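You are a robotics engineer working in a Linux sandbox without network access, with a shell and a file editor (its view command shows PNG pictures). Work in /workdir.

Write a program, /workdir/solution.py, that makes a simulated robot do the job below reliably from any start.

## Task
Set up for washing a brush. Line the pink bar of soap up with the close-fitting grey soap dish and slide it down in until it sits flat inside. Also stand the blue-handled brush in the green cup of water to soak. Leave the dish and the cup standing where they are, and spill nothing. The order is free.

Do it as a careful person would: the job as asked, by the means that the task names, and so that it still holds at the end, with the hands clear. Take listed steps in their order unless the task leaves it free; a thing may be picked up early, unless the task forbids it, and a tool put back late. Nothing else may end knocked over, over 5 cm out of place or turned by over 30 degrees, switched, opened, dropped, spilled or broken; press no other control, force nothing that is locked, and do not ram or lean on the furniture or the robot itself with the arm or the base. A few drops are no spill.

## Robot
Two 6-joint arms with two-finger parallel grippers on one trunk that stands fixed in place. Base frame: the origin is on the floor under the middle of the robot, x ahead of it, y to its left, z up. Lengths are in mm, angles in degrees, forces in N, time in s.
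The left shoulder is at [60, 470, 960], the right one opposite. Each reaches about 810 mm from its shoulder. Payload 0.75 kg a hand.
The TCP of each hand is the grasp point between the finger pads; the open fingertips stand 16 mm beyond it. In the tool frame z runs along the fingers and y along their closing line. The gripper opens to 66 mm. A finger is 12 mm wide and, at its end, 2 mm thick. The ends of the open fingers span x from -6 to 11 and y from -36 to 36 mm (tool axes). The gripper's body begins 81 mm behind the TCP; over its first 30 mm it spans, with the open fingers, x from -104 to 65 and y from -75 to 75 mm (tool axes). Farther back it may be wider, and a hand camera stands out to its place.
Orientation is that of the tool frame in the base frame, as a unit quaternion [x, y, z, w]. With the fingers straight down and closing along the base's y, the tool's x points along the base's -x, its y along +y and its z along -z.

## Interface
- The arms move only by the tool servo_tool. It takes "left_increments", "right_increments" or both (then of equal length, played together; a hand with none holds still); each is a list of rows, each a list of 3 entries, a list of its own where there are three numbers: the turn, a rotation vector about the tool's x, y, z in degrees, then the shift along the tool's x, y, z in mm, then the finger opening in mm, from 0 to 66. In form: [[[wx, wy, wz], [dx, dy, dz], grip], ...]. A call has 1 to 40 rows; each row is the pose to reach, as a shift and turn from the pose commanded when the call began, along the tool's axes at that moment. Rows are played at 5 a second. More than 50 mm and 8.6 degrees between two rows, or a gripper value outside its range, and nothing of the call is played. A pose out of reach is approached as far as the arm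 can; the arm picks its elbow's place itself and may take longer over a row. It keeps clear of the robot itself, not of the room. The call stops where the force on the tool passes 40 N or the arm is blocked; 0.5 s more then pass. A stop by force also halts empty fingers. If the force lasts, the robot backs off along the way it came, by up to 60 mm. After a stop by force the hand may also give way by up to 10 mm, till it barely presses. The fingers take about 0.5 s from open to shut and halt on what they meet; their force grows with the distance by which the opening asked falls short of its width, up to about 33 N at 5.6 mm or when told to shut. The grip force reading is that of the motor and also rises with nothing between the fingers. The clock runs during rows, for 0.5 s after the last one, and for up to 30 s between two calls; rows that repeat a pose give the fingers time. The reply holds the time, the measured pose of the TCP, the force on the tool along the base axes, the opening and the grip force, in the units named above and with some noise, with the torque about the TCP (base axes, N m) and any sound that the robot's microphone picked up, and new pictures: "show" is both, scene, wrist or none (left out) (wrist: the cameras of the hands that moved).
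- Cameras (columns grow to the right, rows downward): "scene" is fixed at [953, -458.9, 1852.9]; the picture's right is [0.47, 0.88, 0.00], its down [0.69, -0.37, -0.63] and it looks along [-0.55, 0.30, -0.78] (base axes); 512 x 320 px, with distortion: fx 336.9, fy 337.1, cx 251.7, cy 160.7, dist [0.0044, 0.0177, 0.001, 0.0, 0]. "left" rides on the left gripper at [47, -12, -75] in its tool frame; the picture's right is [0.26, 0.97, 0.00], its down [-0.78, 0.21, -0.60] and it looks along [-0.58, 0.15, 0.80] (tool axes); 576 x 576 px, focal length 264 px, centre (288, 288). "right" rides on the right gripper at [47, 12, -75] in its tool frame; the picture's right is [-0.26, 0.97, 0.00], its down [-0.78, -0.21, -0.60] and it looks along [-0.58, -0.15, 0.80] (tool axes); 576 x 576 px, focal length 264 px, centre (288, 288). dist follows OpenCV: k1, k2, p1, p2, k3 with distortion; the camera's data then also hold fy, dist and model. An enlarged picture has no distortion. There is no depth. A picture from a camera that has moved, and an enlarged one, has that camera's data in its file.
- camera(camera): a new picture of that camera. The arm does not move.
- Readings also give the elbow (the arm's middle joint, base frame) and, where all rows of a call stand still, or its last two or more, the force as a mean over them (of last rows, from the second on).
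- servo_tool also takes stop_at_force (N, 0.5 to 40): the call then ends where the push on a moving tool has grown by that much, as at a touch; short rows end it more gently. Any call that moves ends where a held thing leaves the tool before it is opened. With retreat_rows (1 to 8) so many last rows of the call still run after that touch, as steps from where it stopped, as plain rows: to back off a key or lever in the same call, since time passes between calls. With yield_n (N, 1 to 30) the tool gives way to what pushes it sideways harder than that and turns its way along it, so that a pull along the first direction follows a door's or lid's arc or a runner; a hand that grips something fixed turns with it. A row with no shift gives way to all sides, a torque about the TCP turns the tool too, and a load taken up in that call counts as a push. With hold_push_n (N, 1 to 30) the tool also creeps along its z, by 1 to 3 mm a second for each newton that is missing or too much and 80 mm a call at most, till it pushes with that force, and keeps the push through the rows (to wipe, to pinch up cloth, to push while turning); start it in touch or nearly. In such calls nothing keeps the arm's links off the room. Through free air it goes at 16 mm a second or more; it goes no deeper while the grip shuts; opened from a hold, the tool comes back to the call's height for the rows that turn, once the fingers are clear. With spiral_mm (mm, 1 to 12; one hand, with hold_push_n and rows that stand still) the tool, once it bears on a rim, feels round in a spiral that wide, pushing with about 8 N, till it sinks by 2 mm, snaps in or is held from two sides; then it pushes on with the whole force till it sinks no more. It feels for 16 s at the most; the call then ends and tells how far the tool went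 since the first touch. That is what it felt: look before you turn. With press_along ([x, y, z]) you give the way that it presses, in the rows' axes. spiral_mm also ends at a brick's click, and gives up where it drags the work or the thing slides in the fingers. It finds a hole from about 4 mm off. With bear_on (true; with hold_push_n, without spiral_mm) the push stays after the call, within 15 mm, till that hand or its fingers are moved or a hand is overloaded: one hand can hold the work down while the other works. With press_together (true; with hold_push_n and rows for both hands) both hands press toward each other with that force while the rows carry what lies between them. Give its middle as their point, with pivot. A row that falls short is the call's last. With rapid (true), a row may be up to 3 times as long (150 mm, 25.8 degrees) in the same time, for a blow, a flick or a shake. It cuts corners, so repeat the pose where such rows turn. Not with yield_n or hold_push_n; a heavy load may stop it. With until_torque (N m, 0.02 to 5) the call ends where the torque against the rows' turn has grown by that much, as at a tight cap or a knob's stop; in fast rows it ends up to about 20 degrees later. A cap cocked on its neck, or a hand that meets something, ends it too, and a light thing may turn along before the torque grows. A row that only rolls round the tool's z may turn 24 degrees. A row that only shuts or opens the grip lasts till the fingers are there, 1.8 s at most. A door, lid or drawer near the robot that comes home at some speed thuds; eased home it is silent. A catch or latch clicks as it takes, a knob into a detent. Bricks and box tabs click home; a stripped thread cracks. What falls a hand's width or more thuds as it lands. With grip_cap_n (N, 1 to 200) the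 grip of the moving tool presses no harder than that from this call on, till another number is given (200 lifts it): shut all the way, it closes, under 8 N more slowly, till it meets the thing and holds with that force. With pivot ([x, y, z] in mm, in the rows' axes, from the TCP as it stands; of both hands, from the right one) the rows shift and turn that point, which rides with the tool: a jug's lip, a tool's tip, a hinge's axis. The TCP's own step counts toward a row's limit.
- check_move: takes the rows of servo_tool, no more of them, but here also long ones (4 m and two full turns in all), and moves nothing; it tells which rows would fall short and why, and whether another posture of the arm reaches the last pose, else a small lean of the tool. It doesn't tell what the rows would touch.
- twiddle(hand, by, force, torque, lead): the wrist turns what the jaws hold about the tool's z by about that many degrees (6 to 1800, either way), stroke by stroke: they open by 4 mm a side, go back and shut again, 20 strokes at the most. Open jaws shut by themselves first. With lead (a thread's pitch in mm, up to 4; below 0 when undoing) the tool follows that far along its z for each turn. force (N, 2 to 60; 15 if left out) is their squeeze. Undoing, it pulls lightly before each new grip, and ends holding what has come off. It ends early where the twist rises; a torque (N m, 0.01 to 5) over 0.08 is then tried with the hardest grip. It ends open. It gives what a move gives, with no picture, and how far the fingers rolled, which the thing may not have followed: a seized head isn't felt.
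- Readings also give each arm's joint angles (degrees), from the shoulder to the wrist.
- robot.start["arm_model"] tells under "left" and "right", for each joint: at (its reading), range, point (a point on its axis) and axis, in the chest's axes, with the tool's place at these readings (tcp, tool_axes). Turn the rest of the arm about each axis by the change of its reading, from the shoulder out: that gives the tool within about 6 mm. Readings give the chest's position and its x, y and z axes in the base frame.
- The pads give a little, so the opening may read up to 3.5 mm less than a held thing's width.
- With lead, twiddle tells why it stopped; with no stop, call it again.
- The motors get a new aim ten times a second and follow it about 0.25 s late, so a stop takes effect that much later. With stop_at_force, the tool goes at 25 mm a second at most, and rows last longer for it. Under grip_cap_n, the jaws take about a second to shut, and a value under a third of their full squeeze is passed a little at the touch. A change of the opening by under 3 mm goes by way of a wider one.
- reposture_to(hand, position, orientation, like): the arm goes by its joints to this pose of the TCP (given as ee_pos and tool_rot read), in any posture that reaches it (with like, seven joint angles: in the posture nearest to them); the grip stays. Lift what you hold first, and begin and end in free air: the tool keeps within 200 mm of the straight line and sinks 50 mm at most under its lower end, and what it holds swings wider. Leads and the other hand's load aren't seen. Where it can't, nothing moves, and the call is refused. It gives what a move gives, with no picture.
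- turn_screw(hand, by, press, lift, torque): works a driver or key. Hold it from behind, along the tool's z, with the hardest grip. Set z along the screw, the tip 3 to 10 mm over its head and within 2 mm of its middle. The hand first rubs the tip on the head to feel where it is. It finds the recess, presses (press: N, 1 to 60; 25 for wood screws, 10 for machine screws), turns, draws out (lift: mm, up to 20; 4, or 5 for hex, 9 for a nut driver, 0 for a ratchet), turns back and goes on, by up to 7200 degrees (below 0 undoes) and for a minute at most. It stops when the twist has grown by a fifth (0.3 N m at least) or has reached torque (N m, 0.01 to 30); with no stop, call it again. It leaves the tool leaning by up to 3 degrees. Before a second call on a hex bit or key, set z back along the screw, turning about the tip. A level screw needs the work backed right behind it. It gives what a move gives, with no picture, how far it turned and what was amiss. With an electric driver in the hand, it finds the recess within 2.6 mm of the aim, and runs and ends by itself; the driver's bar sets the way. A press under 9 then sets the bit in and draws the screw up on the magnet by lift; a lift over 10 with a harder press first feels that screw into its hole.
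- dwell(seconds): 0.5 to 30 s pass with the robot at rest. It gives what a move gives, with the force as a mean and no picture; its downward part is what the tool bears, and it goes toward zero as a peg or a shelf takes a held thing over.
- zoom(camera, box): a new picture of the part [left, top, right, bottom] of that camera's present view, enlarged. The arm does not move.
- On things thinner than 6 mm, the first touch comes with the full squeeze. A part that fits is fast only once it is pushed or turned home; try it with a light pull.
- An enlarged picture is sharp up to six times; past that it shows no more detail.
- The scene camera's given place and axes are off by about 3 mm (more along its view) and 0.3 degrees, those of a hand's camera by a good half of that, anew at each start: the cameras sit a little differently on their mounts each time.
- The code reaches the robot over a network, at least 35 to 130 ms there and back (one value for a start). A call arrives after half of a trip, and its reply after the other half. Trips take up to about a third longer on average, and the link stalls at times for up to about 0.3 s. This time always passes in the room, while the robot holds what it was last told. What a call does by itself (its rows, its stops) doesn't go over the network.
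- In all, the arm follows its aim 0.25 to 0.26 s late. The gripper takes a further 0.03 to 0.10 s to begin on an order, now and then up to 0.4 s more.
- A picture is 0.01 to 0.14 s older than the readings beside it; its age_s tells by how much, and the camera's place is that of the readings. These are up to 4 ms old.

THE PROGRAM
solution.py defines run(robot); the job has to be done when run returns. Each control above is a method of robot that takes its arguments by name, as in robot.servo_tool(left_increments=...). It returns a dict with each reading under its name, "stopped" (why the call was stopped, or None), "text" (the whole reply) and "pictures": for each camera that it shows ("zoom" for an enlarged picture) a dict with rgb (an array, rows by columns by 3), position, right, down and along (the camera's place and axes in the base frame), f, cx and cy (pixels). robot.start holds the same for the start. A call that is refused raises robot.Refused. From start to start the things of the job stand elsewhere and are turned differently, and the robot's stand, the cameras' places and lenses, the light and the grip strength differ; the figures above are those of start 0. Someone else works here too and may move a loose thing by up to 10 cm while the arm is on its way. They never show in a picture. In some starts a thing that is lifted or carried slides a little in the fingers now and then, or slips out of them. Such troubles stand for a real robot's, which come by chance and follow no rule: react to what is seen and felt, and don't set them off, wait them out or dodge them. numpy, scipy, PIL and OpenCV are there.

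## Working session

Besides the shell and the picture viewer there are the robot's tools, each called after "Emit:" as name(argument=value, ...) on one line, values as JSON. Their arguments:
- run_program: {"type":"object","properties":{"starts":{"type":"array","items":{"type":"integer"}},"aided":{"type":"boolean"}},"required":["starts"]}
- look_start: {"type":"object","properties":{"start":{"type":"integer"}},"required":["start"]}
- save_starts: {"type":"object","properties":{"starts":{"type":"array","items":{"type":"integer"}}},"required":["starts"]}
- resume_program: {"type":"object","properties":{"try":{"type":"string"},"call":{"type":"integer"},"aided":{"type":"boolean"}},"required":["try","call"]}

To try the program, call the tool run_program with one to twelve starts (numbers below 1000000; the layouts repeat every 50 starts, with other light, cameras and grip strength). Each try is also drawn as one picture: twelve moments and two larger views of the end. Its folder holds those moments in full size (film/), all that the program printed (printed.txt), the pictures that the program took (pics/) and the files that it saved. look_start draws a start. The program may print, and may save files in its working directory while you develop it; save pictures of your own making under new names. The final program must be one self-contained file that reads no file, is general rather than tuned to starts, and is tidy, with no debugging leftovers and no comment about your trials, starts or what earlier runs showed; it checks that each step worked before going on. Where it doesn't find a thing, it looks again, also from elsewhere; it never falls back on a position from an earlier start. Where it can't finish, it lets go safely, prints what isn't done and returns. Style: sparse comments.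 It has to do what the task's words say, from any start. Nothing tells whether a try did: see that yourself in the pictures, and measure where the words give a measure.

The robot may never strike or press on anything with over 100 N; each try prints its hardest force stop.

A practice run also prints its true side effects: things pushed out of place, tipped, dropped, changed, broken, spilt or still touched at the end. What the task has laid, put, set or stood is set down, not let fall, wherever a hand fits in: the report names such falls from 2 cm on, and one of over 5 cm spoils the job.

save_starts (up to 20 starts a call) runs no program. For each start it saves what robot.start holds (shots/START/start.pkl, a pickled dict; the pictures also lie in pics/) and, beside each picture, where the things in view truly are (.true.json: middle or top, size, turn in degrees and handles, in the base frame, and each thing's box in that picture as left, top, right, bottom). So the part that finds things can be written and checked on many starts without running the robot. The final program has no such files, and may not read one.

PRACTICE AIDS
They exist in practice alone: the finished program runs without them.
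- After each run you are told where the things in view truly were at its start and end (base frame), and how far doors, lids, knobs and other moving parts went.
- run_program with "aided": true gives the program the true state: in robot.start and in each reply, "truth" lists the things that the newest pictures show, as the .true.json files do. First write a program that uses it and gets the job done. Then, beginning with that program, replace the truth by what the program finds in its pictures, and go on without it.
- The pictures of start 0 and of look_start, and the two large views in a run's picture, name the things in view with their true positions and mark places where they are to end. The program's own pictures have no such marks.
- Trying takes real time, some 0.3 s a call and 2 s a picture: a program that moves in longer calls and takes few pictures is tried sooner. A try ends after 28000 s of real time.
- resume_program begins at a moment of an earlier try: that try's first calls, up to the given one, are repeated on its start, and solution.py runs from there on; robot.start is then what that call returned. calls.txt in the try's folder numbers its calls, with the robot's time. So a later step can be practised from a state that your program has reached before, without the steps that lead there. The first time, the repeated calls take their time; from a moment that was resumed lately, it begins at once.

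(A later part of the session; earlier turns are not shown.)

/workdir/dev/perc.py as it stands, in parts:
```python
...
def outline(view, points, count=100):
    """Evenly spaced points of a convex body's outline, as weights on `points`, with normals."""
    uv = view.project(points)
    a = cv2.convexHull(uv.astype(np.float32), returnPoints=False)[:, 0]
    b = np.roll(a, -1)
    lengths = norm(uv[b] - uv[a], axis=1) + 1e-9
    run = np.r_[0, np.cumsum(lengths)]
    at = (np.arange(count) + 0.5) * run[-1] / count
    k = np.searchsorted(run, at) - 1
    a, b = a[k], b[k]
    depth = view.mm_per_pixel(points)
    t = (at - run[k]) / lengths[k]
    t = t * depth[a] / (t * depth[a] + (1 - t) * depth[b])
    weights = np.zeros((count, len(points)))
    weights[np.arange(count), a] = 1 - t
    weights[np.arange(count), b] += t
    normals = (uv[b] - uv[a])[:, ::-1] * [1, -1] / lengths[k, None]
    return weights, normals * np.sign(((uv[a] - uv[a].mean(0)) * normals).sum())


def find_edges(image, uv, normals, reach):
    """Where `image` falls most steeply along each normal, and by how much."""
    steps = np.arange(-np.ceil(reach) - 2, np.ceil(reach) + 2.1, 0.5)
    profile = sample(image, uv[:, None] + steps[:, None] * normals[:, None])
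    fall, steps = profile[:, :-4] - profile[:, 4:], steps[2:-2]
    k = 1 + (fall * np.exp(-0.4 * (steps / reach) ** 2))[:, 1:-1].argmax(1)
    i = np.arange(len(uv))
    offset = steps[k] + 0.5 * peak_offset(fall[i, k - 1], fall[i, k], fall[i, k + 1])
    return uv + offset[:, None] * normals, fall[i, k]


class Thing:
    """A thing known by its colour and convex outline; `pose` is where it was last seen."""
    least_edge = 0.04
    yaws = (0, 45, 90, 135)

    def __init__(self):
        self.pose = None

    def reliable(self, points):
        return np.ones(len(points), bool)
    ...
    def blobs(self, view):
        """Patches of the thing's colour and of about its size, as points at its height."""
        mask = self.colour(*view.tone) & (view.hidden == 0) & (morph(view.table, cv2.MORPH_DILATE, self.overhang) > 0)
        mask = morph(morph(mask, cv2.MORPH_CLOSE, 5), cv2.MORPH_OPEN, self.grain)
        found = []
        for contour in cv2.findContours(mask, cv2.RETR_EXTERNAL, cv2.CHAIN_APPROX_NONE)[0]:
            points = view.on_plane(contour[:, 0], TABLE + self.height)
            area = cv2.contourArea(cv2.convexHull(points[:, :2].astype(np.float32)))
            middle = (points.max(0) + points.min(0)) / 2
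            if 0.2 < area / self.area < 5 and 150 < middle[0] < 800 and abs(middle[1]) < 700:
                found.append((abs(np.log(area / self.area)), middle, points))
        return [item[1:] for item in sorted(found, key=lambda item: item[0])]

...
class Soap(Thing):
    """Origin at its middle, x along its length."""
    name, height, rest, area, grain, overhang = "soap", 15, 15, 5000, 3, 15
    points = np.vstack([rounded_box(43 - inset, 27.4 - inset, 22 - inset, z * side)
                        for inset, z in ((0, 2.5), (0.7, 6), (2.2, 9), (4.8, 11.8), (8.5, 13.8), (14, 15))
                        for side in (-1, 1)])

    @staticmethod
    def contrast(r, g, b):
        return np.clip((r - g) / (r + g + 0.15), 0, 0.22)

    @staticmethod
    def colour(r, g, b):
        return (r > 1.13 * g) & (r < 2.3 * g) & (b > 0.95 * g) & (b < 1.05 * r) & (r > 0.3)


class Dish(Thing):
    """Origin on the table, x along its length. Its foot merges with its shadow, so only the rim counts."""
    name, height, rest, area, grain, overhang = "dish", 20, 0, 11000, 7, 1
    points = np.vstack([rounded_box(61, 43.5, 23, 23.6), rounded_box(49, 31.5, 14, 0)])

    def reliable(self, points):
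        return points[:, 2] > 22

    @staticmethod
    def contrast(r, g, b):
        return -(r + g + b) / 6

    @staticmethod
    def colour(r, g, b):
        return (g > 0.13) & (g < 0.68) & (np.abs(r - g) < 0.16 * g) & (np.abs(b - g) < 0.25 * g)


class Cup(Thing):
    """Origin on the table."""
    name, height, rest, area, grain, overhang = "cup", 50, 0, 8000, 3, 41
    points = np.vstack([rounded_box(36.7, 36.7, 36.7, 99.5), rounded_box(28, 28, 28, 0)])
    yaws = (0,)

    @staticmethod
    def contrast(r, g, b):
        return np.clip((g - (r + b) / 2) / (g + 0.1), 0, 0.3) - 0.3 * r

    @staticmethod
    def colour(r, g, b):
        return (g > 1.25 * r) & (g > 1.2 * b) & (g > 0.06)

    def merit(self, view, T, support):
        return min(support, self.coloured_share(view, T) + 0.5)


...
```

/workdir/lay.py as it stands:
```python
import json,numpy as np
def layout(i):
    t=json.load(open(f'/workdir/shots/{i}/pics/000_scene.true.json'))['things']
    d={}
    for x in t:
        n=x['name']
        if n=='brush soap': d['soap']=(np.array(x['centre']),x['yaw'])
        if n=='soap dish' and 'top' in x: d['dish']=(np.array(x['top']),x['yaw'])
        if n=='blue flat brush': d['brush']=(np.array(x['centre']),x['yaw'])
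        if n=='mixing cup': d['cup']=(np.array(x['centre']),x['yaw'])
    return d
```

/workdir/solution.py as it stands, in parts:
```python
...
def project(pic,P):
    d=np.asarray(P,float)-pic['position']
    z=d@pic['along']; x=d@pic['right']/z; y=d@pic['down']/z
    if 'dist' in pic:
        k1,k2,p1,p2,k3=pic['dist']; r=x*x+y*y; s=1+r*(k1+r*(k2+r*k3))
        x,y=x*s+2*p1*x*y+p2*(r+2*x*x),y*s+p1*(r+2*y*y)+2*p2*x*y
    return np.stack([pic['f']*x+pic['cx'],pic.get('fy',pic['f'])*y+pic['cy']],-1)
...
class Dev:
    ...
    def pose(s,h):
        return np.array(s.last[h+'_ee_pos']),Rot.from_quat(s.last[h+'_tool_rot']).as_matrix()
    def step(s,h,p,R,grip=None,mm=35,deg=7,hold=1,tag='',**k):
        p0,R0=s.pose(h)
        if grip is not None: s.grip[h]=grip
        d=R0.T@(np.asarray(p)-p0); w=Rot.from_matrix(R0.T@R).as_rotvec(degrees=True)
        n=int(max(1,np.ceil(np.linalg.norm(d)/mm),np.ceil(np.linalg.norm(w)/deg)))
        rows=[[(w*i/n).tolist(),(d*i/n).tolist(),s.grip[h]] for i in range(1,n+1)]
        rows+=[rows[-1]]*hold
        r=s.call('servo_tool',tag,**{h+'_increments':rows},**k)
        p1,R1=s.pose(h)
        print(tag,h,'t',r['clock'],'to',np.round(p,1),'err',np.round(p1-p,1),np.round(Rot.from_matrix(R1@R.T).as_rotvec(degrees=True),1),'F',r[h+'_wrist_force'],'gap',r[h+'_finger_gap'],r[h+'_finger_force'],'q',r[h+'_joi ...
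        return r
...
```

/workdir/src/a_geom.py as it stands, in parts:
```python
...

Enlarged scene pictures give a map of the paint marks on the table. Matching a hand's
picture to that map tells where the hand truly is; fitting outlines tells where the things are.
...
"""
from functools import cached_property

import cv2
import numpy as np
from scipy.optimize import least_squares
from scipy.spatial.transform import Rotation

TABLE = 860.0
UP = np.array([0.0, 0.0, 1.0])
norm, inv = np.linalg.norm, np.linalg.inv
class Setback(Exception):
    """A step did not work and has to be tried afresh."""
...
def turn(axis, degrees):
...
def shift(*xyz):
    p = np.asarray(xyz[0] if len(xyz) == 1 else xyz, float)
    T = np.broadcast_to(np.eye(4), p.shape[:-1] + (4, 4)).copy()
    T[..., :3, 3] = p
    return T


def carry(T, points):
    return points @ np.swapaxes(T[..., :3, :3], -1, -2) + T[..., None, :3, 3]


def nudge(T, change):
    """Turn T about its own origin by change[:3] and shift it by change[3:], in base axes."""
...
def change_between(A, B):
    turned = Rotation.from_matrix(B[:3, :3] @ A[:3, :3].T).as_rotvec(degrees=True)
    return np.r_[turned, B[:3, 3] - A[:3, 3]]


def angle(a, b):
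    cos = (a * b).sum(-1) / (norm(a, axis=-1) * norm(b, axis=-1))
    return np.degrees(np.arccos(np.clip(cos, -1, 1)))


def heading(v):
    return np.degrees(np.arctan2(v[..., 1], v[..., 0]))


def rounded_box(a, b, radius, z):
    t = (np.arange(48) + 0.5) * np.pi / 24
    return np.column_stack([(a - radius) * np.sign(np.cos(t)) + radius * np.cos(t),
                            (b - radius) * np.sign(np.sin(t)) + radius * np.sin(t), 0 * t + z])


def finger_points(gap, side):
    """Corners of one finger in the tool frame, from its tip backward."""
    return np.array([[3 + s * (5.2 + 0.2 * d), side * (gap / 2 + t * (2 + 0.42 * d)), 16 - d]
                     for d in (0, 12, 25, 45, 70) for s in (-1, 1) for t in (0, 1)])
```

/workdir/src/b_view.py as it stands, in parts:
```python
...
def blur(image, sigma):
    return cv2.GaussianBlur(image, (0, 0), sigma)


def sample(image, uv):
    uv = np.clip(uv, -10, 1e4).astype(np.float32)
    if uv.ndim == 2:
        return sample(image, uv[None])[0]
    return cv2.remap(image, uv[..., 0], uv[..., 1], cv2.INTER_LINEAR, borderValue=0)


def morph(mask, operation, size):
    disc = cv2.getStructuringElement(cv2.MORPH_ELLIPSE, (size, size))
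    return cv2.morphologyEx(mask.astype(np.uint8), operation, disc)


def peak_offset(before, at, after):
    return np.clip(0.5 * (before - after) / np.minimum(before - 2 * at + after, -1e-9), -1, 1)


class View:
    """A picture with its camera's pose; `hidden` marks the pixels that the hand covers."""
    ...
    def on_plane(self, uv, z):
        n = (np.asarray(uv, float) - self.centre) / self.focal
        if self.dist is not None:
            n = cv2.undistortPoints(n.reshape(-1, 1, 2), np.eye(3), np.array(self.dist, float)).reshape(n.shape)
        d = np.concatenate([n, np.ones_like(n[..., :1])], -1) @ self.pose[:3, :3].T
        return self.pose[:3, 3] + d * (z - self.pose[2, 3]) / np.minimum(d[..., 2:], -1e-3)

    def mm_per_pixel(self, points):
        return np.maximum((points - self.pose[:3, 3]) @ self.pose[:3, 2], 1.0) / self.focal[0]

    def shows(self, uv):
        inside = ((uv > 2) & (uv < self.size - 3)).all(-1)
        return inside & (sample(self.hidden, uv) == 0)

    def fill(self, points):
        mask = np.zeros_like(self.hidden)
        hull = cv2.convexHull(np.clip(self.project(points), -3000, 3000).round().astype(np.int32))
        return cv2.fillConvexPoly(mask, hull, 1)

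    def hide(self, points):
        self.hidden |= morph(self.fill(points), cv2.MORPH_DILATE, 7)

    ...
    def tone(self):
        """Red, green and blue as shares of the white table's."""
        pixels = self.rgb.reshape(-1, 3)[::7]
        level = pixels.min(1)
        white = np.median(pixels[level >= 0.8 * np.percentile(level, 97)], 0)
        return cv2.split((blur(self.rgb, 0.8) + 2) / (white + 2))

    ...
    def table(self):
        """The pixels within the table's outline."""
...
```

```bash
cd /workdir; df -h . | tail -1; python - <<'E'
import re
a=open('src/a_geom.py').read()
a=a.replace("from scipy.optimize import least_squares\n","")
a=a.replace("from functools import cached_property\n","from functools import cached_property\nfrom itertools import product\n")
i=a.index("def finger_points")
a=a[:i]+'''def robust_fit(misses, leeway, start=None, scale=1.5):
    """Parameters, zero give or take `leeway`, that make the misses small, and how sure they are."""
    y = np.zeros(len(leeway)) if start is None else start / np.maximum(leeway, 1e-9)
    for _ in range(5):
        x = y * leeway
        r = misses(x)
        J = np.column_stack([(misses(x + step) - r) * 100 * give if give else 0 * r
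                             for step, give in zip(np.eye(len(x)) / 100, leeway)])
        weighted = J.T / (1 + (r / scale) ** 2)
        spread = inv(weighted @ J + np.eye(len(x)))
        y = spread @ weighted @ (J @ y - r)
    return y * leeway, np.sqrt(np.diag(spread)) * leeway


'''
open('src/a_geom.py','w').write(a)
E
cat > src/c_things.py <<'E'
# ---------------------------------------------------------------- things

# How far a thing may differ from a guess: turns about, then shifts along, its own axes.
LYING = np.array([0, 0, 60, 60, 60, 0.0])
LOOSE = np.array([12, 12, 60, 60, 60, 10.0])
GRIPPED = np.array([6, 15, 5, 15, 4, 5.0])


def outline(view, points, count=100):
    """Evenly spaced points of a convex body's outline, as weights on `points`, with normals."""
    uv = view.project(points)
    a = cv2.convexHull(uv.astype(np.float32), returnPoints=False)[:, 0]
    b = np.roll(a, -1)
    lengths = norm(uv[b] - uv[a], axis=1) + 1e-9
    run = np.r_[0, np.cumsum(lengths)]
    at = (np.arange(count) + 0.5) * run[-1] / count
    k = np.searchsorted(run, at) - 1
    a, b = a[k], b[k]
    depth = view.mm_per_pixel(points)
    t = (at - run[k]) / lengths[k]
    t = t * depth[a] / (t * depth[a] + (1 - t) * depth[b])
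    weights = np.zeros((count, len(points)))
    weights[np.arange(count), a] = 1 - t
    weights[np.arange(count), b] += t
    normals = (uv[b] - uv[a])[:, ::-1] * [1, -1] / lengths[k, None]
    return weights, normals * np.sign(((uv[a] - uv[a].mean(0)) * normals).sum())


def find_edges(image, uv, normals, reach):
    """Where `image` falls most steeply along each normal, and by how much."""
    steps = np.arange(-np.ceil(reach) - 2, np.ceil(reach) + 2.1, 0.5)
    profile = sample(image, uv[:, None] + steps[:, None] * normals[:, None])
    fall, steps = profile[:, :-4] - profile[:, 4:], steps[2:-2]
    k = 1 + (fall * np.exp(-0.4 * (steps / reach) ** 2))[:, 1:-1].argmax(1)
    i = np.arange(len(uv))
    offset = steps[k] + 0.5 * peak_offset(fall[i, k - 1], fall[i, k], fall[i, k + 1])
    return uv + offset[:, None] * normals, fall[i, k]


class Thing:
    """A thing known by its colour and convex outline; `pose` is where it was last seen."""
    yaws = (0, 45, 90, 135)
    uncoloured = 0.45

    def __init__(self, holder=None):
        self.pose = None
        self.holder = holder

    def reliable(self, points):
        return np.ones(len(points), bool)

    def distance(self, points):
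        low, high, corner = self.bounds
        beyond = np.abs(carry(inv(self.pose), points) - np.add(low, high) / 2) - np.subtract(high, low) / 2
        side = norm(np.maximum(beyond[..., :2] + corner, 0), axis=-1) - corner
        top = beyond[..., 2]
        return np.hypot(np.maximum(side, 0), np.maximum(top, 0)) + np.minimum(np.maximum(side, top), 0)

    def fit(self, views, guess, leeway=LYING, reaches=(10, 6, 3, 2, 1.5)):
        """Move `guess` onto the edges in the views.

        Returns the pose, the share of its visible outline that lies on edges, and the share visible.
        """
        images = [self.contrast(*view.tone) for view in views]

        def posed(x):
            return guess @ nudge(np.eye(4), x)

        def misses(x):
            T = posed(x)
            return np.concatenate([((view.project(carry(T, local)) - edge) * normal).sum(1) / slack
                                   for view, local, edge, normal, slack in found])

        x = np.zeros(6)
        for reach in reaches:
            found, visible = [], 0
            for view, image in zip(views, images):
                weights, normals = outline(view, carry(posed(x), self.points))
                local = weights @ self.points
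                points = carry(posed(x), local)
                uv, scale = view.project(points), view.mm_per_pixel(points)
                edges, strength = find_edges(image, uv, normals, np.clip(reach / np.median(scale), 2, 40))
                seen = view.shows(uv) & self.reliable(local)
                good = seen & view.shows(edges) & (strength > 0.04)
                visible += seen.sum()
                found.append((view, local[good], edges[good], normals[good],
                              np.maximum(0.6, 0.3 / scale[good]) * max(1, reach / 2.5)))
            if sum(len(item[1]) for item in found) < 12:
                return guess, 0.0, visible / 100
            x = robust_fit(misses, leeway / 3, x)[0]
        return posed(x), (np.abs(misses(x)) < 2.5).sum() / visible, visible / 100

    def coloured_share(self, view, T):
        inside = (view.fill(carry(T, self.points)) > 0) & (view.hidden == 0)
        return self.colour(*(channel[inside] for channel in view.tone)).mean() if inside.sum() > 20 else 0.0

    def blobs(self, view):
        """Patches of the thing's colour and of about its size, as points at its height."""
        on_table = morph(view.table, cv2.MORPH_DILATE, self.overhang) > view.hidden
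        mask = morph(morph(self.colour(*view.tone) & on_table, cv2.MORPH_CLOSE, 5), cv2.MORPH_OPEN, self.grain)
        found = []
        for contour in cv2.findContours(mask, cv2.RETR_EXTERNAL, cv2.CHAIN_APPROX_NONE)[0]:
            points = view.on_plane(contour[:, 0], TABLE + self.height)
            area = cv2.contourArea(cv2.convexHull(points[:, :2].astype(np.float32)))
            middle = (points.max(0) + points.min(0)) / 2
            if 0.15 < area / self.area < 5 and 150 < middle[0] < 800 and abs(middle[1]) < 700:
                found.append((abs(np.log(area / self.area)), middle, points))
        return [item[1:] for item in sorted(found, key=lambda item: item[0])]

    def guesses(self, middle, points):
        return [shift(middle[0], middle[1], TABLE + self.rest) @ turn("z", yaw) for yaw in self.yaws]

    def merit(self, view, T, support):
        return min(support, self.coloured_share(view, T) + self.uncoloured)

    def detect(self, view):
        """Poses at which the thing may be resting on the table, each with its merit."""
        found = []
        for blob in self.blobs(view)[:3]:
            tried = []
            for guess in self.guesses(*blob):
                T, support, visible = self.fit([view], guess, reaches=(16, 10, 5, 2.5, 1.5))
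                tried.append((self.merit(view, T, support) * min(1, visible / 0.35), T))
            found.append(max(tried, key=lambda item: item[0]))
        return found


class Dish(Thing):
    """Origin on the table, x along its length. Its foot merges with its shadow, so only the rim counts."""
    name, height, rest, area, grain, overhang = "dish", 20, 0, 11000, 7, 1
    points = np.vstack([rounded_box(61, 43.5, 23, 23.6), rounded_box(49, 31.5, 14, 0)])
    bounds = (-62, -45, 0), (62, 45, 24), 22

    def reliable(self, points):
        return points[:, 2] > 22

    @staticmethod
    def contrast(r, g, b):
        return -(r + g + b) / 6

    @staticmethod
    def colour(r, g, b):
        return (g > 0.13) & (g < 0.68) & (np.abs(r - g) < 0.16 * g) & (np.abs(b - g) < 0.25 * g)


class Cup(Thing):
    """Origin on the table."""
    name, height, rest, area, grain, overhang = "cup", 50, 0, 8000, 3, 41
    points = np.vstack([rounded_box(36.7, 36.7, 36.7, 99.5), rounded_box(28, 28, 28, 0)])
    bounds = (-37, -37, 0), (37, 37, 100), 37
    yaws = (0,)

    def fit(self, views, guess, leeway=LYING, **options):
        return super().fit(views, guess, leeway * [1, 1, 0, 1, 1, 1], **options)

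    @staticmethod
    def contrast(r, g, b):
        return np.clip((g - (r + b) / 2) / (g + 0.1), 0, 0.3) - 0.3 * r

    @staticmethod
    def colour(r, g, b):
        return (g > 1.25 * r) & (g > 1.2 * b) & (g > 0.06)


def pinches(dip, tilts, flips):
    """Tool poses that close across a thing's y, with the fingertips `dip` below its origin."""
    return np.array([turn("z", flip) @ shift(0, 0, 5.2 * abs(np.sin(np.radians(tilt))) - dip)
                     @ turn("y", 180 - tilt) @ shift(-3, 0, -16) for flip in flips for tilt in tilts])


class Soap(Thing):
    """Origin at its middle, x along its length."""
    name, height, rest, area, grain, overhang = "soap", 15, 15, 5000, 3, 15
    points = np.vstack([rounded_box(43 - inset, 27.4 - inset, 22 - inset, z * side)
                        for inset, z in ((0, 2.5), (0.7, 6), (2.2, 9), (4.8, 11.8), (8.5, 13.8), (14, 15))
                        for side in (-1, 1)])
    hull = np.vstack([rounded_box(43, 27, 22, z)[::3] for z in (-15, 15)])
    bounds = (-43, -28, -15), (43, 28, 15), 20
    uncoloured = 0.2
    grasps, best_tilt = pinches(9, np.arange(-45, 46, 5), (0, 180)), -5
    widths, opening, parting = (45, 62), 66, 62
    stages = (45, 22, 9)

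    @staticmethod
    def contrast(r, g, b):
        return np.clip((r - g) / (r + g + 0.15), 0, 0.22)

    @staticmethod
    def colour(r, g, b):
        return (r > 1.13 * g) & (r < 2.3 * g) & (b > 0.95 * g) & (b < 1.05 * r) & (r > 0.3)

    def homes(self):
        return self.holder.pose @ shift(0, 0, 25) @ turn("z", np.array([0, 180]))

    def is_home(self):
        T = inv(self.holder.pose) @ self.pose
        return norm(T[:2, 3]) < 7 and T[2, 3] < 29.5 and abs(T[1, 0]) < 0.17 and angle(T[:3, 2], UP) < 7


class Brush(Thing):
    """Origin on its axis where it is gripped, x toward the bristles. The outline is that of the handle."""
    name, height, rest, area, grain, overhang = "brush", 7, 6.5, 1900, 1, 15
    END, NECK, TIP = -73, 84, 139
    points = np.array([[x, r * np.cos(t), 0.84 * r * np.sin(t)]
                       for x, r in ((END, 1.5), (END + 2, 2.8), (-30, 5), (0, 6.5), (30, 7.3), (NECK, 5.8))
                       for t in np.arange(16) * np.pi / 8])
    head = np.array([[x, y, 0.0] for x in range(100, 136, 5) for y in (-8, -4, 0, 4, 8)])
    hull = np.array([[x, side * (13 if x > 90 else 5), 0.0] for x in np.linspace(END, TIP, 15) for side in (-1, 1)])
    bounds = (END, -10, -7), (TIP, 10, 7), 5
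    uncoloured = 0.35
    grasps, best_tilt = pinches(6.5, np.arange(-25, 41, 5), (0,)), 12
    widths, opening, parting = (6, 18), 34, 44
    stages = (135, 105, 55, 20)

    def fit(self, views, guess, leeway=LYING, **options):
        return super().fit(views, guess, leeway * [0, 1, 1, 1, 1, 1], **options)

    @staticmethod
    def contrast(r, g, b):
        return np.clip((b - r) / (b + r + 0.1), 0, 0.4) * 0.5 - 0.25 * r

    @staticmethod
    def colour(r, g, b):
        return (b > 1.45 * r) & (b > 1.3 * g) & (r < 0.55) & (b > 0.12)

    def guesses(self, middle, points):
        centre = points.mean(0)
        along = np.linalg.svd(points - centre, full_matrices=False)[2][0]
        found = []
        for way in (along, -along):
            s = (points - centre) @ way
            for origin in {round((s.min() - self.END) / 12) * 12, round((s.max() - self.NECK) / 12) * 12}:
                x, y, _ = centre + origin * way
                found.append(shift(x, y, TABLE + self.rest) @ turn("z", heading(way)))
        return found

    def merit(self, view, T, support):
        uv = view.project(carry(T, self.head))
        uv = uv[view.shows(uv)]
        headless = 0.0
        if len(uv):
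            r, g, b = (sample(channel, uv) for channel in view.tone)
            headless = ((r > 0.75) & (b < 1.07 * r)).mean()
        return super().merit(view, T, support) - 0.4 * headless

    def homes(self):
        """Bristles on the cup's floor, the handle leaning across to the rim."""
        return (self.holder.pose @ turn("z", np.arange(0, 360, 10)) @ shift(11, 0, 7) @ turn("y", 72)
                @ shift(-self.TIP, 0, 0))

    def is_home(self):
        T = inv(self.holder.pose) @ self.pose
        down = T[:3, 0]
        if down[2] > -0.7:
            return False
        at_rim = T[:3, 3] + down * (100 - T[2, 3]) / down[2]
        return norm(at_rim[:2]) < 42 and T[2, 3] + self.TIP * down[2] < 35


E
cat > src/d_map.py <<'E'
# ---------------------------------------------------------------- the table as a map

def specks(view, grid):
    """The fine marks on the bare table as seen from straight above, and where they are valid."""
    solid = morph(np.minimum.reduce(view.tone) < 0.55, cv2.MORPH_OPEN, 5)
    solid |= morph(Soap.colour(*view.tone), cv2.MORPH_OPEN, 21)
    solid = morph(solid, cv2.MORPH_CLOSE, 15) | view.hidden | (1 - view.table)
    uv = view.project(grid)
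    du, dv = np.gradient(uv, axis=0), np.gradient(uv, axis=1)
    area = np.abs(du[..., 0] * dv[..., 1] - du[..., 1] * dv[..., 0])
    sharp = area > 0.4 * np.maximum(norm(du, axis=-1), norm(dv, axis=-1))
    valid = (sharp & (sample(1 - morph(solid, cv2.MORPH_DILATE, 9), uv) > 0)).astype(np.float32)
    image = sample(np.log(blur(view.rgb, 0.6) + 8), uv) * valid[..., None]
    fine, wide = (blur(image, sigma) / (blur(valid, sigma)[..., None] + 1e-4) for sigma in (1, 5))
    marks = (fine - wide) * valid[..., None]
    return np.tanh((2 * marks - marks.mean(2, keepdims=True)) / 0.06), valid


class TableMap:
    """The table's marks at 1 mm a pixel."""
    CORNER, SIZE, WINDOW = np.array([130, -720]), np.array([800, 1440]), 560
    LEEWAY = np.array([4, 4, 4, 10, 10, 8.0])

    def __init__(self):
        cells = np.moveaxis(np.indices(self.SIZE), 0, -1) + self.CORNER
        self.grid = np.dstack([cells, np.full(self.SIZE, TABLE)])
        self.total = np.zeros(self.grid.shape, np.float32)
        self.weight = np.zeros(self.SIZE, np.float32)

    def window(self, middle):
        i, j = np.clip(middle[:2] - self.CORNER - self.WINDOW / 2, 0, self.SIZE - self.WINDOW).astype(int)
        return np.s_[i:i + self.WINDOW, j:j + self.WINDOW]

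    def add(self, view):
        window = self.window(view.on_plane(view.size / 2, TABLE))
        marks, valid = specks(view, self.grid[window])
        weight = valid * blur(valid, 3) ** 4
        self.total[window] += marks * weight[..., None]
        self.weight[window] += weight

    def room(self, points):
        """How far the points lie inside the bare part of the table."""
        depth = cv2.distanceTransform(morph(self.weight > 0, cv2.MORPH_CLOSE, 11), cv2.DIST_L2, 3)
        return sample(depth, (points[..., :2] - self.CORNER)[..., ::-1])

    def matches(self, view, window, search, half, least):
        """Pixels of the view, the map's points that look like them, and the likeness."""
        grid = self.grid[window]
        marks, valid = specks(view, grid)
        valid = morph(valid, cv2.MORPH_ERODE, 7)
        corners = cv2.cornerMinEigenVal(marks.mean(2) + (marks[..., 0] - marks[..., 2]) / 2, 9, 3) * valid
        peaks = np.argwhere((corners == cv2.dilate(corners, np.ones((17, 17)))) & (corners > 2e-3))
        pad, side = search + half, 2 * half + 1
        border = (pad, pad), (pad, pad), (0, 0)
        marks = np.pad(marks * valid[..., None], border)
        known = np.pad(self.total[window] / (self.weight[window][..., None] + 1e-6), border)
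        energy = cv2.boxFilter((known * known).sum(2), -1, (side, side), normalize=False)[half:, half:]
        found = []
        for i, j in peaks[np.argsort(-corners[tuple(peaks.T)])][:120]:
            patch = marks[i + search:i + search + side, j + search:j + search + side]
            score = cv2.matchTemplate(known[i:i + 2 * pad + 1, j:j + 2 * pad + 1], patch, cv2.TM_CCORR)
            score /= np.sqrt((energy[i:i + 2 * search + 1, j:j + 2 * search + 1] + 2) * (patch * patch).sum())
            u, v = np.unravel_index(score.argmax(), score.shape)
            if score[u, v] > least and min(u, v) > 0 and max(u, v) < 2 * search:
                moved = [u + peak_offset(*score[u - 1:u + 2, v]), v + peak_offset(*score[u, v - 1:v + 2])]
                found.append([*view.project(grid[i, j]), *(grid[i, j, :2] + moved - search), score[u, v]])
        found = np.reshape(found, (-1, 5))
        return found[:, :2], found[:, 2:4], found[:, 4]

    def locate(self, view, tool, mount):
        """The tool's true pose from the picture of its camera, or None if the picture doesn't tell."""
        ahead = view.on_plane(view.size * [0.5, 0.3], TABLE) - view.pose[:3, 3]
        window = self.window(view.pose[:3, 3] + ahead * min(1, 250 / norm(ahead[:2])))

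        def misses(x):
            view.pose = nudge(tool, x) @ mount
            return (view.on_plane(pixels, TABLE)[:, :2] - points).ravel() * 2

        pixels, points, likeness = self.matches(view, window, 50, 20, 0.3)
        if len(pixels) < 4:
            return None
        r = misses(np.zeros(6)).reshape(-1, 2) / 3
        J = np.stack([misses(step).reshape(-1, 2) / 3 - r for step in np.eye(6)], -1) * self.LEEWAY
        trios = np.random.default_rng(0).integers(len(r), size=(1500, 3))
        A, b = J[trios].reshape(-1, 6, 6), r[trios].reshape(-1, 6, 1)
        At = np.swapaxes(A, 1, 2)
        y = -np.linalg.solve(At @ A + np.eye(6), At @ b)[..., 0]
        left = norm(r + np.einsum("nij,kj->kni", J, y), axis=-1)
        best = (np.exp(-(left / 2.3) ** 2) @ likeness - 0.05 * (y * y).sum(1)).argmax()
        pixels, points = pixels[left[best] < 3.3], points[left[best] < 3.3]
        x = robust_fit(misses, self.LEEWAY, y[best] * self.LEEWAY, scale=4)[0]
        for search, half in ((6, 12), (3, 9)):
            view.pose = nudge(tool, x) @ mount
            pixels, points, _ = self.matches(view, window, search, half, 0.55)
            if len(pixels) < 6:
                return None
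            x, doubt = robust_fit(misses, self.LEEWAY, x)
        agreeing = (norm(misses(x).reshape(-1, 2), axis=1) < 2).sum()
        return nudge(tool, x) if agreeing >= 8 and doubt[3:].max() < 2 else None


E
cat > src/e_arm.py <<'E'
# ---------------------------------------------------------------- arms

UPPER_ARM, FOREARM, HAND, REACH = np.array([59.55, 0, 300]), np.array([0, 0, 300.0]), 199.7, 592.0
JOINT_LIMITS = np.array([[-110, -80, 25, -165, 12, -172], [110, 68, 165, 165, 123, 172]])
BODY = np.array([[x, y, -81] for x in np.linspace(-104, 65, 8) for y in np.linspace(-75, 75, 7)]
                + [[x, y, -130] for x in (-104, -20, 70) for y in (-75, 0, 75)] + [[62, -25, -64], [62, 25, -64]])
# The open fingers' edges as the camera sees them, projected on the plane of the tips.
NEAR_FINGER = np.array([[3.6, 46.4], [8.1, 33], [-2.2, 33], [-20.2, 39.1]])
FAR_FINGER = np.array([[3.5, 51.4], [8.1, 33], [-2.2, 33], [-21.5, 46.1]])


def finger(gap, side):
    return np.array([[3 + s * (5.2 + 0.2 * d), side * (gap / 2 + t * (2 + 0.42 * d)), 16 - d]
                     for d in (0, 12, 25, 45, 75) for s in (-1, 1) for t in (0, 1)])


class Arm:
    """`q` holds the joint angles as read, `aim` as commanded; `error` leads from the read pose to the true one."""

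    def __init__(self, robot, name):
        self.robot, self.name = robot, name
        self.side = 1 if name == "left" else -1
        self.shoulder = np.array([60, 470 * self.side, 960.0])
        self.signs = np.array([-1, 1, 1, -1, 1, -1]) if name == "left" else np.ones(6)
        self.error, self.drift = np.zeros(6), np.zeros((2, 6))
        self.grip, self.load, self.grasp = 66.0, None, None
        self.read(robot.start)
        self.aim = self.q - self.lag(self.q).mean(0)
        self.mount = inv(self.frames(self.q)[2]) @ View(robot.start["pictures"][name]).pose
        self.mount[:3, 3] = 47.1, -12.5 * self.side, -75.9

    def read(self, reply):
        self.q = np.array(reply[self.name + "_joint angles"])[[0, 1, 3, 4, 5, 6]] * self.signs
        self.gap = reply[self.name + "_finger_gap"]
        self.reading = shift(reply[self.name + "_ee_pos"])
        self.reading[:3, :3] = Rotation.from_quat(reply[self.name + "_tool_rot"]).as_matrix()

    @property
    def pose(self):
        return nudge(self.reading, self.error)

    def frames(self, q):
        q = np.moveaxis(q, -1, 0)
        elbow = shift(self.shoulder) @ turn("z", q[0]) @ turn("y", q[1]) @ shift(UPPER_ARM)
        wrist = elbow @ turn("y", q[2]) @ shift(FOREARM)
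        return elbow, wrist, wrist @ turn("z", q[3]) @ turn("y", q[4]) @ turn("z", q[5]) @ shift(0, 0, HAND)

    def bend_to(self, points, link):
        """The first three joint angles that bring the end of `link`, fixed to the forearm, to the points."""
        def pitch(v):
            return np.degrees(np.arctan2(v[..., 0], v[..., 2]))

        p = points - self.shoulder
        out = np.sqrt(np.maximum(p[..., 0] ** 2 + p[..., 1] ** 2 - link[..., 1] ** 2, 1))
        a, b = norm(UPPER_ARM), np.hypot(link[..., 0], link[..., 2])
        bend = np.degrees(np.arccos(np.clip((out ** 2 + p[..., 2] ** 2 - a * a - b * b) / (2 * a * b), -1, 1)))
        elbow = np.maximum(bend + pitch(UPPER_ARM) - pitch(link), 31)
        end = UPPER_ARM + (turn("y", elbow)[..., :3, :3] @ link[..., None])[..., 0]
        return np.stack([heading(p) - np.degrees(np.arctan2(link[..., 1], out)),
                         np.degrees(np.arctan2(out, p[..., 2])) - pitch(end), elbow], -1)

    def solve(self, T):
        """Joint angles for read poses, and how far the tool has to lean about its pads to reach them."""
        pads, length = T @ shift(0, 0, 10), HAND + 10
        out, z = pads[..., :3, 3] - self.shoulder, pads[..., :3, 2]
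        far = norm(out, axis=-1)
        cos = (far * far + length * length - REACH * REACH) / (2 * far * length)
        lean = np.maximum(angle(out, z) - np.degrees(np.arccos(np.clip(cos, -1, 1))), 0)
        axis = np.cross(z, out)
        axis *= (lean / (norm(axis, axis=-1) + 1e-9))[..., None]
        wrist = nudge(pads, np.concatenate([axis, 0 * axis], -1)) @ shift(0, 0, -length)
        q = self.bend_to(wrist[..., :3, 3], FOREARM)
        M = turn("y", -q[..., 1] - q[..., 2]) @ turn("z", -q[..., 0]) @ wrist
        rest = np.stack([np.arctan2(M[..., 1, 2], M[..., 0, 2]), np.arccos(np.clip(M[..., 2, 2], -1, 1)),
                         np.arctan2(M[..., 2, 1], -M[..., 2, 0])], -1)
        return np.concatenate([q, np.degrees(rest)], -1), np.where(cos < 1, lean, 90)

    def joints_for(self, T):
        """Joint angles that give the true pose T."""
        q, lean = self.solve(nudge(T, -self.error))
        if lean > 35 or (q < JOINT_LIMITS[0]).any() or (q > JOINT_LIMITS[1]).any():
            raise Setback("a pose is out of reach")
        return q

    def path(self, goal, rise=0.0, drop=0.0):
        """Joint angles along a way that rises, runs straight while the wrist turns, and drops to the goal."""
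        a, b = self.frames(np.array([self.q, goal]))[2][:, :3, 3]
        t = np.linspace(0, 1, 61)[:, None]
        points = np.vstack([a + rise * UP * t[:-1:3], (a + rise * UP) * (1 - t) + (b + drop * UP) * t,
                            b + drop * UP * (1 - t[3::3])])
        wrist = self.q[3:] + np.r_[np.zeros(20), t[:, 0], np.ones(20)][:, None] * (goal - self.q)[3:]
        link = FOREARM + (turn("z", wrist[:, 0]) @ turn("y", wrist[:, 1]))[:, :3, 2] * HAND
        return np.hstack([self.bend_to(points, link), wrist])

    def lag(self, q):
        """Where friction and weight leave the joints, against their aim, after turning down and up."""
        _, wrist, tool = (norm(T[:2, 3] - self.shoulder[:2]) for T in self.frames(q))
        return self.drift + [[0.15, 0.4 + 0.003 * wrist + 0.0017 * tool, 0.95, 0.27, 0.27, 0.27],
                             [-0.15, 0.2, -0.15, -0.27, -0.27, -0.27]]

    def send(self, poses):
        base = inv(self.frames(self.aim)[2])
        steps = [change_between(np.eye(4), base @ T) for T in poses]
        rows = [[step[:3].tolist(), step[3:].tolist(), float(self.grip)] for step in steps]
        try:
            reply = self.robot.servo_tool(**{self.name + "_increments": rows}, show="none")
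        except self.robot.Refused as refusal:
            raise Setback(f"a move was refused: {refusal}")
        self.read(reply)
        if reply["stopped"]:
            self.drift[:] = 0
            self.aim = self.q - self.lag(self.q).mean(0)
        if self.load and self.grip == 0 and not self.load.widths[0] < self.gap < self.load.widths[1]:
            self.load = None
            raise Setback("it slipped out")
        if reply["stopped"]:
            raise Setback(f"the arm stopped: {reply['stopped']}")

    def follow(self, path, step=25.0, learn=True):
        """Run along joint angles, leading each joint by its lag."""
        aims, at, way = [self.aim], self.q, np.zeros(6, int)
        for q in path:
            moving = np.abs(q - at) > 0.04
            way = np.where(moving, q > at, way)
            at = np.where(moving, q, at)
            aims.append(np.where(moving, q - self.lag(q)[way, range(6)], aims[-1]))
        aims, moved = np.array(aims), at != self.q
        poses = self.frames(aims)[2]
        strides = np.array([change_between(A, B) for A, B in zip(poses, poses[1:])])
        run = np.r_[0, np.cumsum(np.maximum(norm(strides[:, :3], axis=1) / 6.5, norm(strides[:, 3:], axis=1) / step))]
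        marks = np.linspace(0, run[-1], int(run[-1]) + 2)
        last = marks[-1] - marks[-2]
        marks = np.r_[marks[1:-1], run[-1] - last * np.array([0.4, 0.1, 0, 0])]
        rows = np.column_stack([np.interp(marks, run, column) for column in aims.T])
        for part in np.array_split(rows, len(rows) // 25 + 1):
            self.send(self.frames(part)[2])
            self.aim = part[-1]
        if learn:
            surprise = self.q - self.aim - self.lag(self.q)[way, range(6)]
            self.drift[way, range(6)] += 0.7 * surprise * moved

    def settle(self, goal, within=1.2):
        for _ in range(3):
            miss = change_between(self.reading, self.frames(goal)[2])
            if norm(miss[3:]) < within and norm(miss[:3]) < within:
                break
            self.follow(self.path(goal))

    def move(self, T, step=12.0, touching=False):
        """Go straight to the true pose T nearby."""
        goal = self.joints_for(T)
        if np.abs(goal - self.q).max() > 60:
            raise Setback("the wrist would have to flip")
        self.follow(self.path(goal), step, learn=not touching)
        if not touching:
            self.settle(goal)

    def set_grip(self, grip):
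        self.grip = grip
        self.send([self.frames(self.aim)[2]] * 5)

    def reposture(self, T):
        """Go by the joints to a read pose; the aim is then known exactly."""
        q = self.solve(T)[0]
        try:
            reply = self.robot.reposture_to(hand=self.name, position=T[:3, 3].tolist(),
                                            orientation=Rotation.from_matrix(T[:3, :3]).as_quat().tolist(),
                                            like=np.insert(q * self.signs, 2, 0).tolist())
        except self.robot.Refused as refusal:
            raise Setback(f"a move was refused: {refusal}")
        self.read(reply)
        self.drift[:] = 0
        self.aim = self.q - self.lag(self.q).mean(0) if reply["stopped"] else q

    def links(self, q, tool):
        """Points on the axis of the wrist and the forearm."""
        elbow, wrist, _ = (T[..., None, :3, 3] + self.error[3:] for T in self.frames(q))
        return np.concatenate([carry(tool, np.array([[0, 0, -160.0]])),
                               wrist + np.linspace(0, 1, 6)[:, None] * (elbow - wrist)], -2)

    def hide_in(self, view, beyond):
        """Mark the parts of this arm that lie in front of the point `beyond`."""
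        cube = np.array(list(product((-40, 40), repeat=3)))
        links = self.links(self.q, self.pose)[:, None] + cube
        parts = [carry(self.pose, finger(self.gap, side)) for side in (-1, 1)]
        parts += [np.vstack([carry(self.pose, BODY), *links[:2]]), np.vstack(links[1:])]
        for part in parts:
            if view.mm_per_pixel(part.mean(0)) < view.mm_per_pixel(beyond):
                view.hide(part)

    def picture(self):
        view = View(self.robot.camera(camera=self.name)["pictures"][self.name])
        if self.gap > 65:
            self.calibrate(view)
        view.pose = self.pose @ self.mount
        for side in (-1, 1):
            view.hide(carry(self.pose, finger(self.gap, side)))
        return view

    def calibrate(self, view):
        """Find the camera's place on the hand from the fingertips in its picture."""
        points, normals = [], []
        view.pose = self.mount
        for corners, side in ((NEAR_FINGER, -self.side), (FAR_FINGER, self.side)):
            corners = np.column_stack([corners * [1, side], np.full(4, 16)])
            uv = view.project(corners)
            for k in range(3):
                normal = (uv[k + 1] - uv[k])[::-1] * [1, -1]
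                points += list(np.linspace(corners[k], corners[k + 1], 12)[2:-2])
                normals += [normal / norm(normal) * np.sign(normal @ (uv[k] - uv.mean(0)))] * 8
        points, normals = np.array(points), np.array(normals)

        def misses(x):
            view.pose = shift(x) @ self.mount
            return ((view.project(points) - edges) * normals).sum(1)[clear]

        for reach in (14, 4):
            view.pose = self.mount
            edges, strength = find_edges(-np.minimum(view.tone[1], 0.5), view.project(points), normals, reach)
            clear = strength > 0.1
            if clear.sum() > 30:
                self.mount = shift(robust_fit(misses, np.ones(3), scale=reach / 4)[0]) @ self.mount


E
cat > src/f_job.py <<'E'
# ---------------------------------------------------------------- the job

def raised(T, height):
    return shift(0, 0, height) @ T


def excess(value, scale):
    return (np.maximum(value, 0) / scale) ** 2


class Job:
    def __init__(self, robot):
        self.robot = robot
        self.arms = [Arm(robot, "left"), Arm(robot, "right")]
        self.dish, self.cup = Dish(), Cup()
        self.soap, self.brush = Soap(self.dish), Brush(self.cup)
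        self.things = [self.dish, self.cup, self.soap, self.brush]
        self.scene = View(robot.start["pictures"]["scene"])
        self.map = TableMap()

    # ------------------------------------------------------------ seeing

    def enlarge(self, pixel, width, beyond):
        size = np.minimum(np.array([1, 0.625]) * max(width, 86), self.scene.size)
        corner = np.clip(pixel - size / 2, 0, self.scene.size - size)
        box = np.r_[corner, corner + size].round().astype(int).tolist()
        view = View(self.robot.zoom(camera="scene", box=box)["pictures"]["zoom"])
        for arm in self.arms:
            arm.hide_in(view, beyond)
        return view

    def zoom(self, point, width=380):
        return self.enlarge(self.scene.project(point), width / self.scene.mm_per_pixel(point), point)

    def sweep(self):
        """Enlarged pictures of the whole work area; they also go into the map."""
        middle = np.array([480, 0, TABLE])
        width = max(440 / self.scene.mm_per_pixel(middle), 86)
        stride = np.array([0.88, 0.53]) * width
        uv = self.scene.project(np.array(list(product(range(250, 760, 25), range(-550, 560, 25), [TABLE]))))
        uv = uv[self.scene.shows(uv) & (sample(self.scene.table, uv) > 0)]
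        counts = np.ceil(np.ptp(uv, axis=0) / stride)
        first = (uv.min(0) + uv.max(0) - counts * stride) / 2
        cells, numbers = np.unique((uv - first) // stride, axis=0, return_counts=True)
        views = [self.enlarge(first + (cell + 0.5) * stride, width, middle) for cell in cells[numbers > 6]]
        for view in views:
            self.map.add(view)
        return views

    def hand_view(self, arm):
        """The hand's picture, and whether it told where the hand truly is."""
        view = arm.picture()
        true = self.map.locate(view, arm.pose, arm.mount)
        if true is not None:
            arm.error = change_between(arm.reading, true)
        view.pose = arm.pose @ arm.mount
        return view, true is not None

    def leeway(self, thing):
        """A loose thing that touches another may be tilted."""
        points = carry(thing.pose, thing.points)
        propped = thing.holder and any(other.distance(points).min() < 2 for other in self.others(thing))
        return LOOSE if propped else LYING

    def others(self, *left_out):
        carried = [arm.load for arm in self.arms]
        return [thing for thing in self.things if thing.pose is not None and thing not in [*left_out, *carried]]

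    def confirm(self, thing, point):
        """Look closely round the point for the thing."""
        view = self.zoom(point)
        found = thing.detect(view)
        if thing.pose is not None and thing.holder is None:
            T, support, visible = thing.fit([view], thing.pose)
            found.append((thing.merit(view, T, support) * min(1, visible / 0.35), T))
        merit, T = max(found, key=lambda item: item[0], default=(0, None))
        if merit > 0.5:
            thing.pose = T
        return merit > 0.5

    def spot(self, thing, views):
        found = sorted((item for view in views for item in thing.detect(view)), key=lambda item: -item[0])
        return any(self.confirm(thing, carry(T, thing.points).mean(0)) for merit, T in found[:3] if merit > 0.2)

    def find(self, thing, views=()):
        if thing.pose is not None and self.confirm(thing, carry(thing.pose, thing.points).mean(0)):
            return
        if self.spot(thing, views) or self.spot(thing, self.sweep()):
            return
        for arm in self.arms:
            if arm.load is None:
                for y in (330, 80):
                    self.travel(arm, shift(390, y * arm.side, 1110) @ turn("y", 195))
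                    view, located = self.hand_view(arm)
                    merit, T = max(thing.detect(view), key=lambda item: item[0], default=(0, None))
                    if merit > (0.55 if located else 0.4):
                        thing.pose = T
                        return self.park(arm)
                self.park(arm)
        raise Setback(f"the {thing.name} is not to be seen")

    def at_home(self, thing, views):
        """Look for the thing in its holder and judge how it sits there."""
        homes = thing.homes()
        shares = [thing.coloured_share(views[0], T) for T in homes]
        fits = [thing.fit(views, homes[k], LOOSE * [1, 1, 0.3, 0.2, 0.2, 0.5]) for k in np.argsort(shares)[-3:]]
        T, support, visible = max(fits, key=lambda fit: fit[1])
        if support < 0.4 or visible < 0.3 or thing.coloured_share(views[0], T) < 0.3:
            return False
        thing.pose = T
        return thing.is_home()

    # ------------------------------------------------------------ planning

    def clearance(self, arm, q, gap, obstacles, carried=None):
        """The least distance of the arm, and of what it carries, from the table and the obstacles."""
        tool = shift(arm.error[3:]) @ arm.frames(q)[2]
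        tips = np.vstack([finger(gap, -1), finger(gap, 1)] + ([] if carried is None else [carried]))
        parts = [(carry(tool, tips), -8), (carry(tool, BODY), 10), (arm.links(q, tool), 55)]
        least = np.inf
        for points, radius in parts:
            walls = np.minimum(790 - points[..., 0], 680 - np.abs(points[..., 1]))
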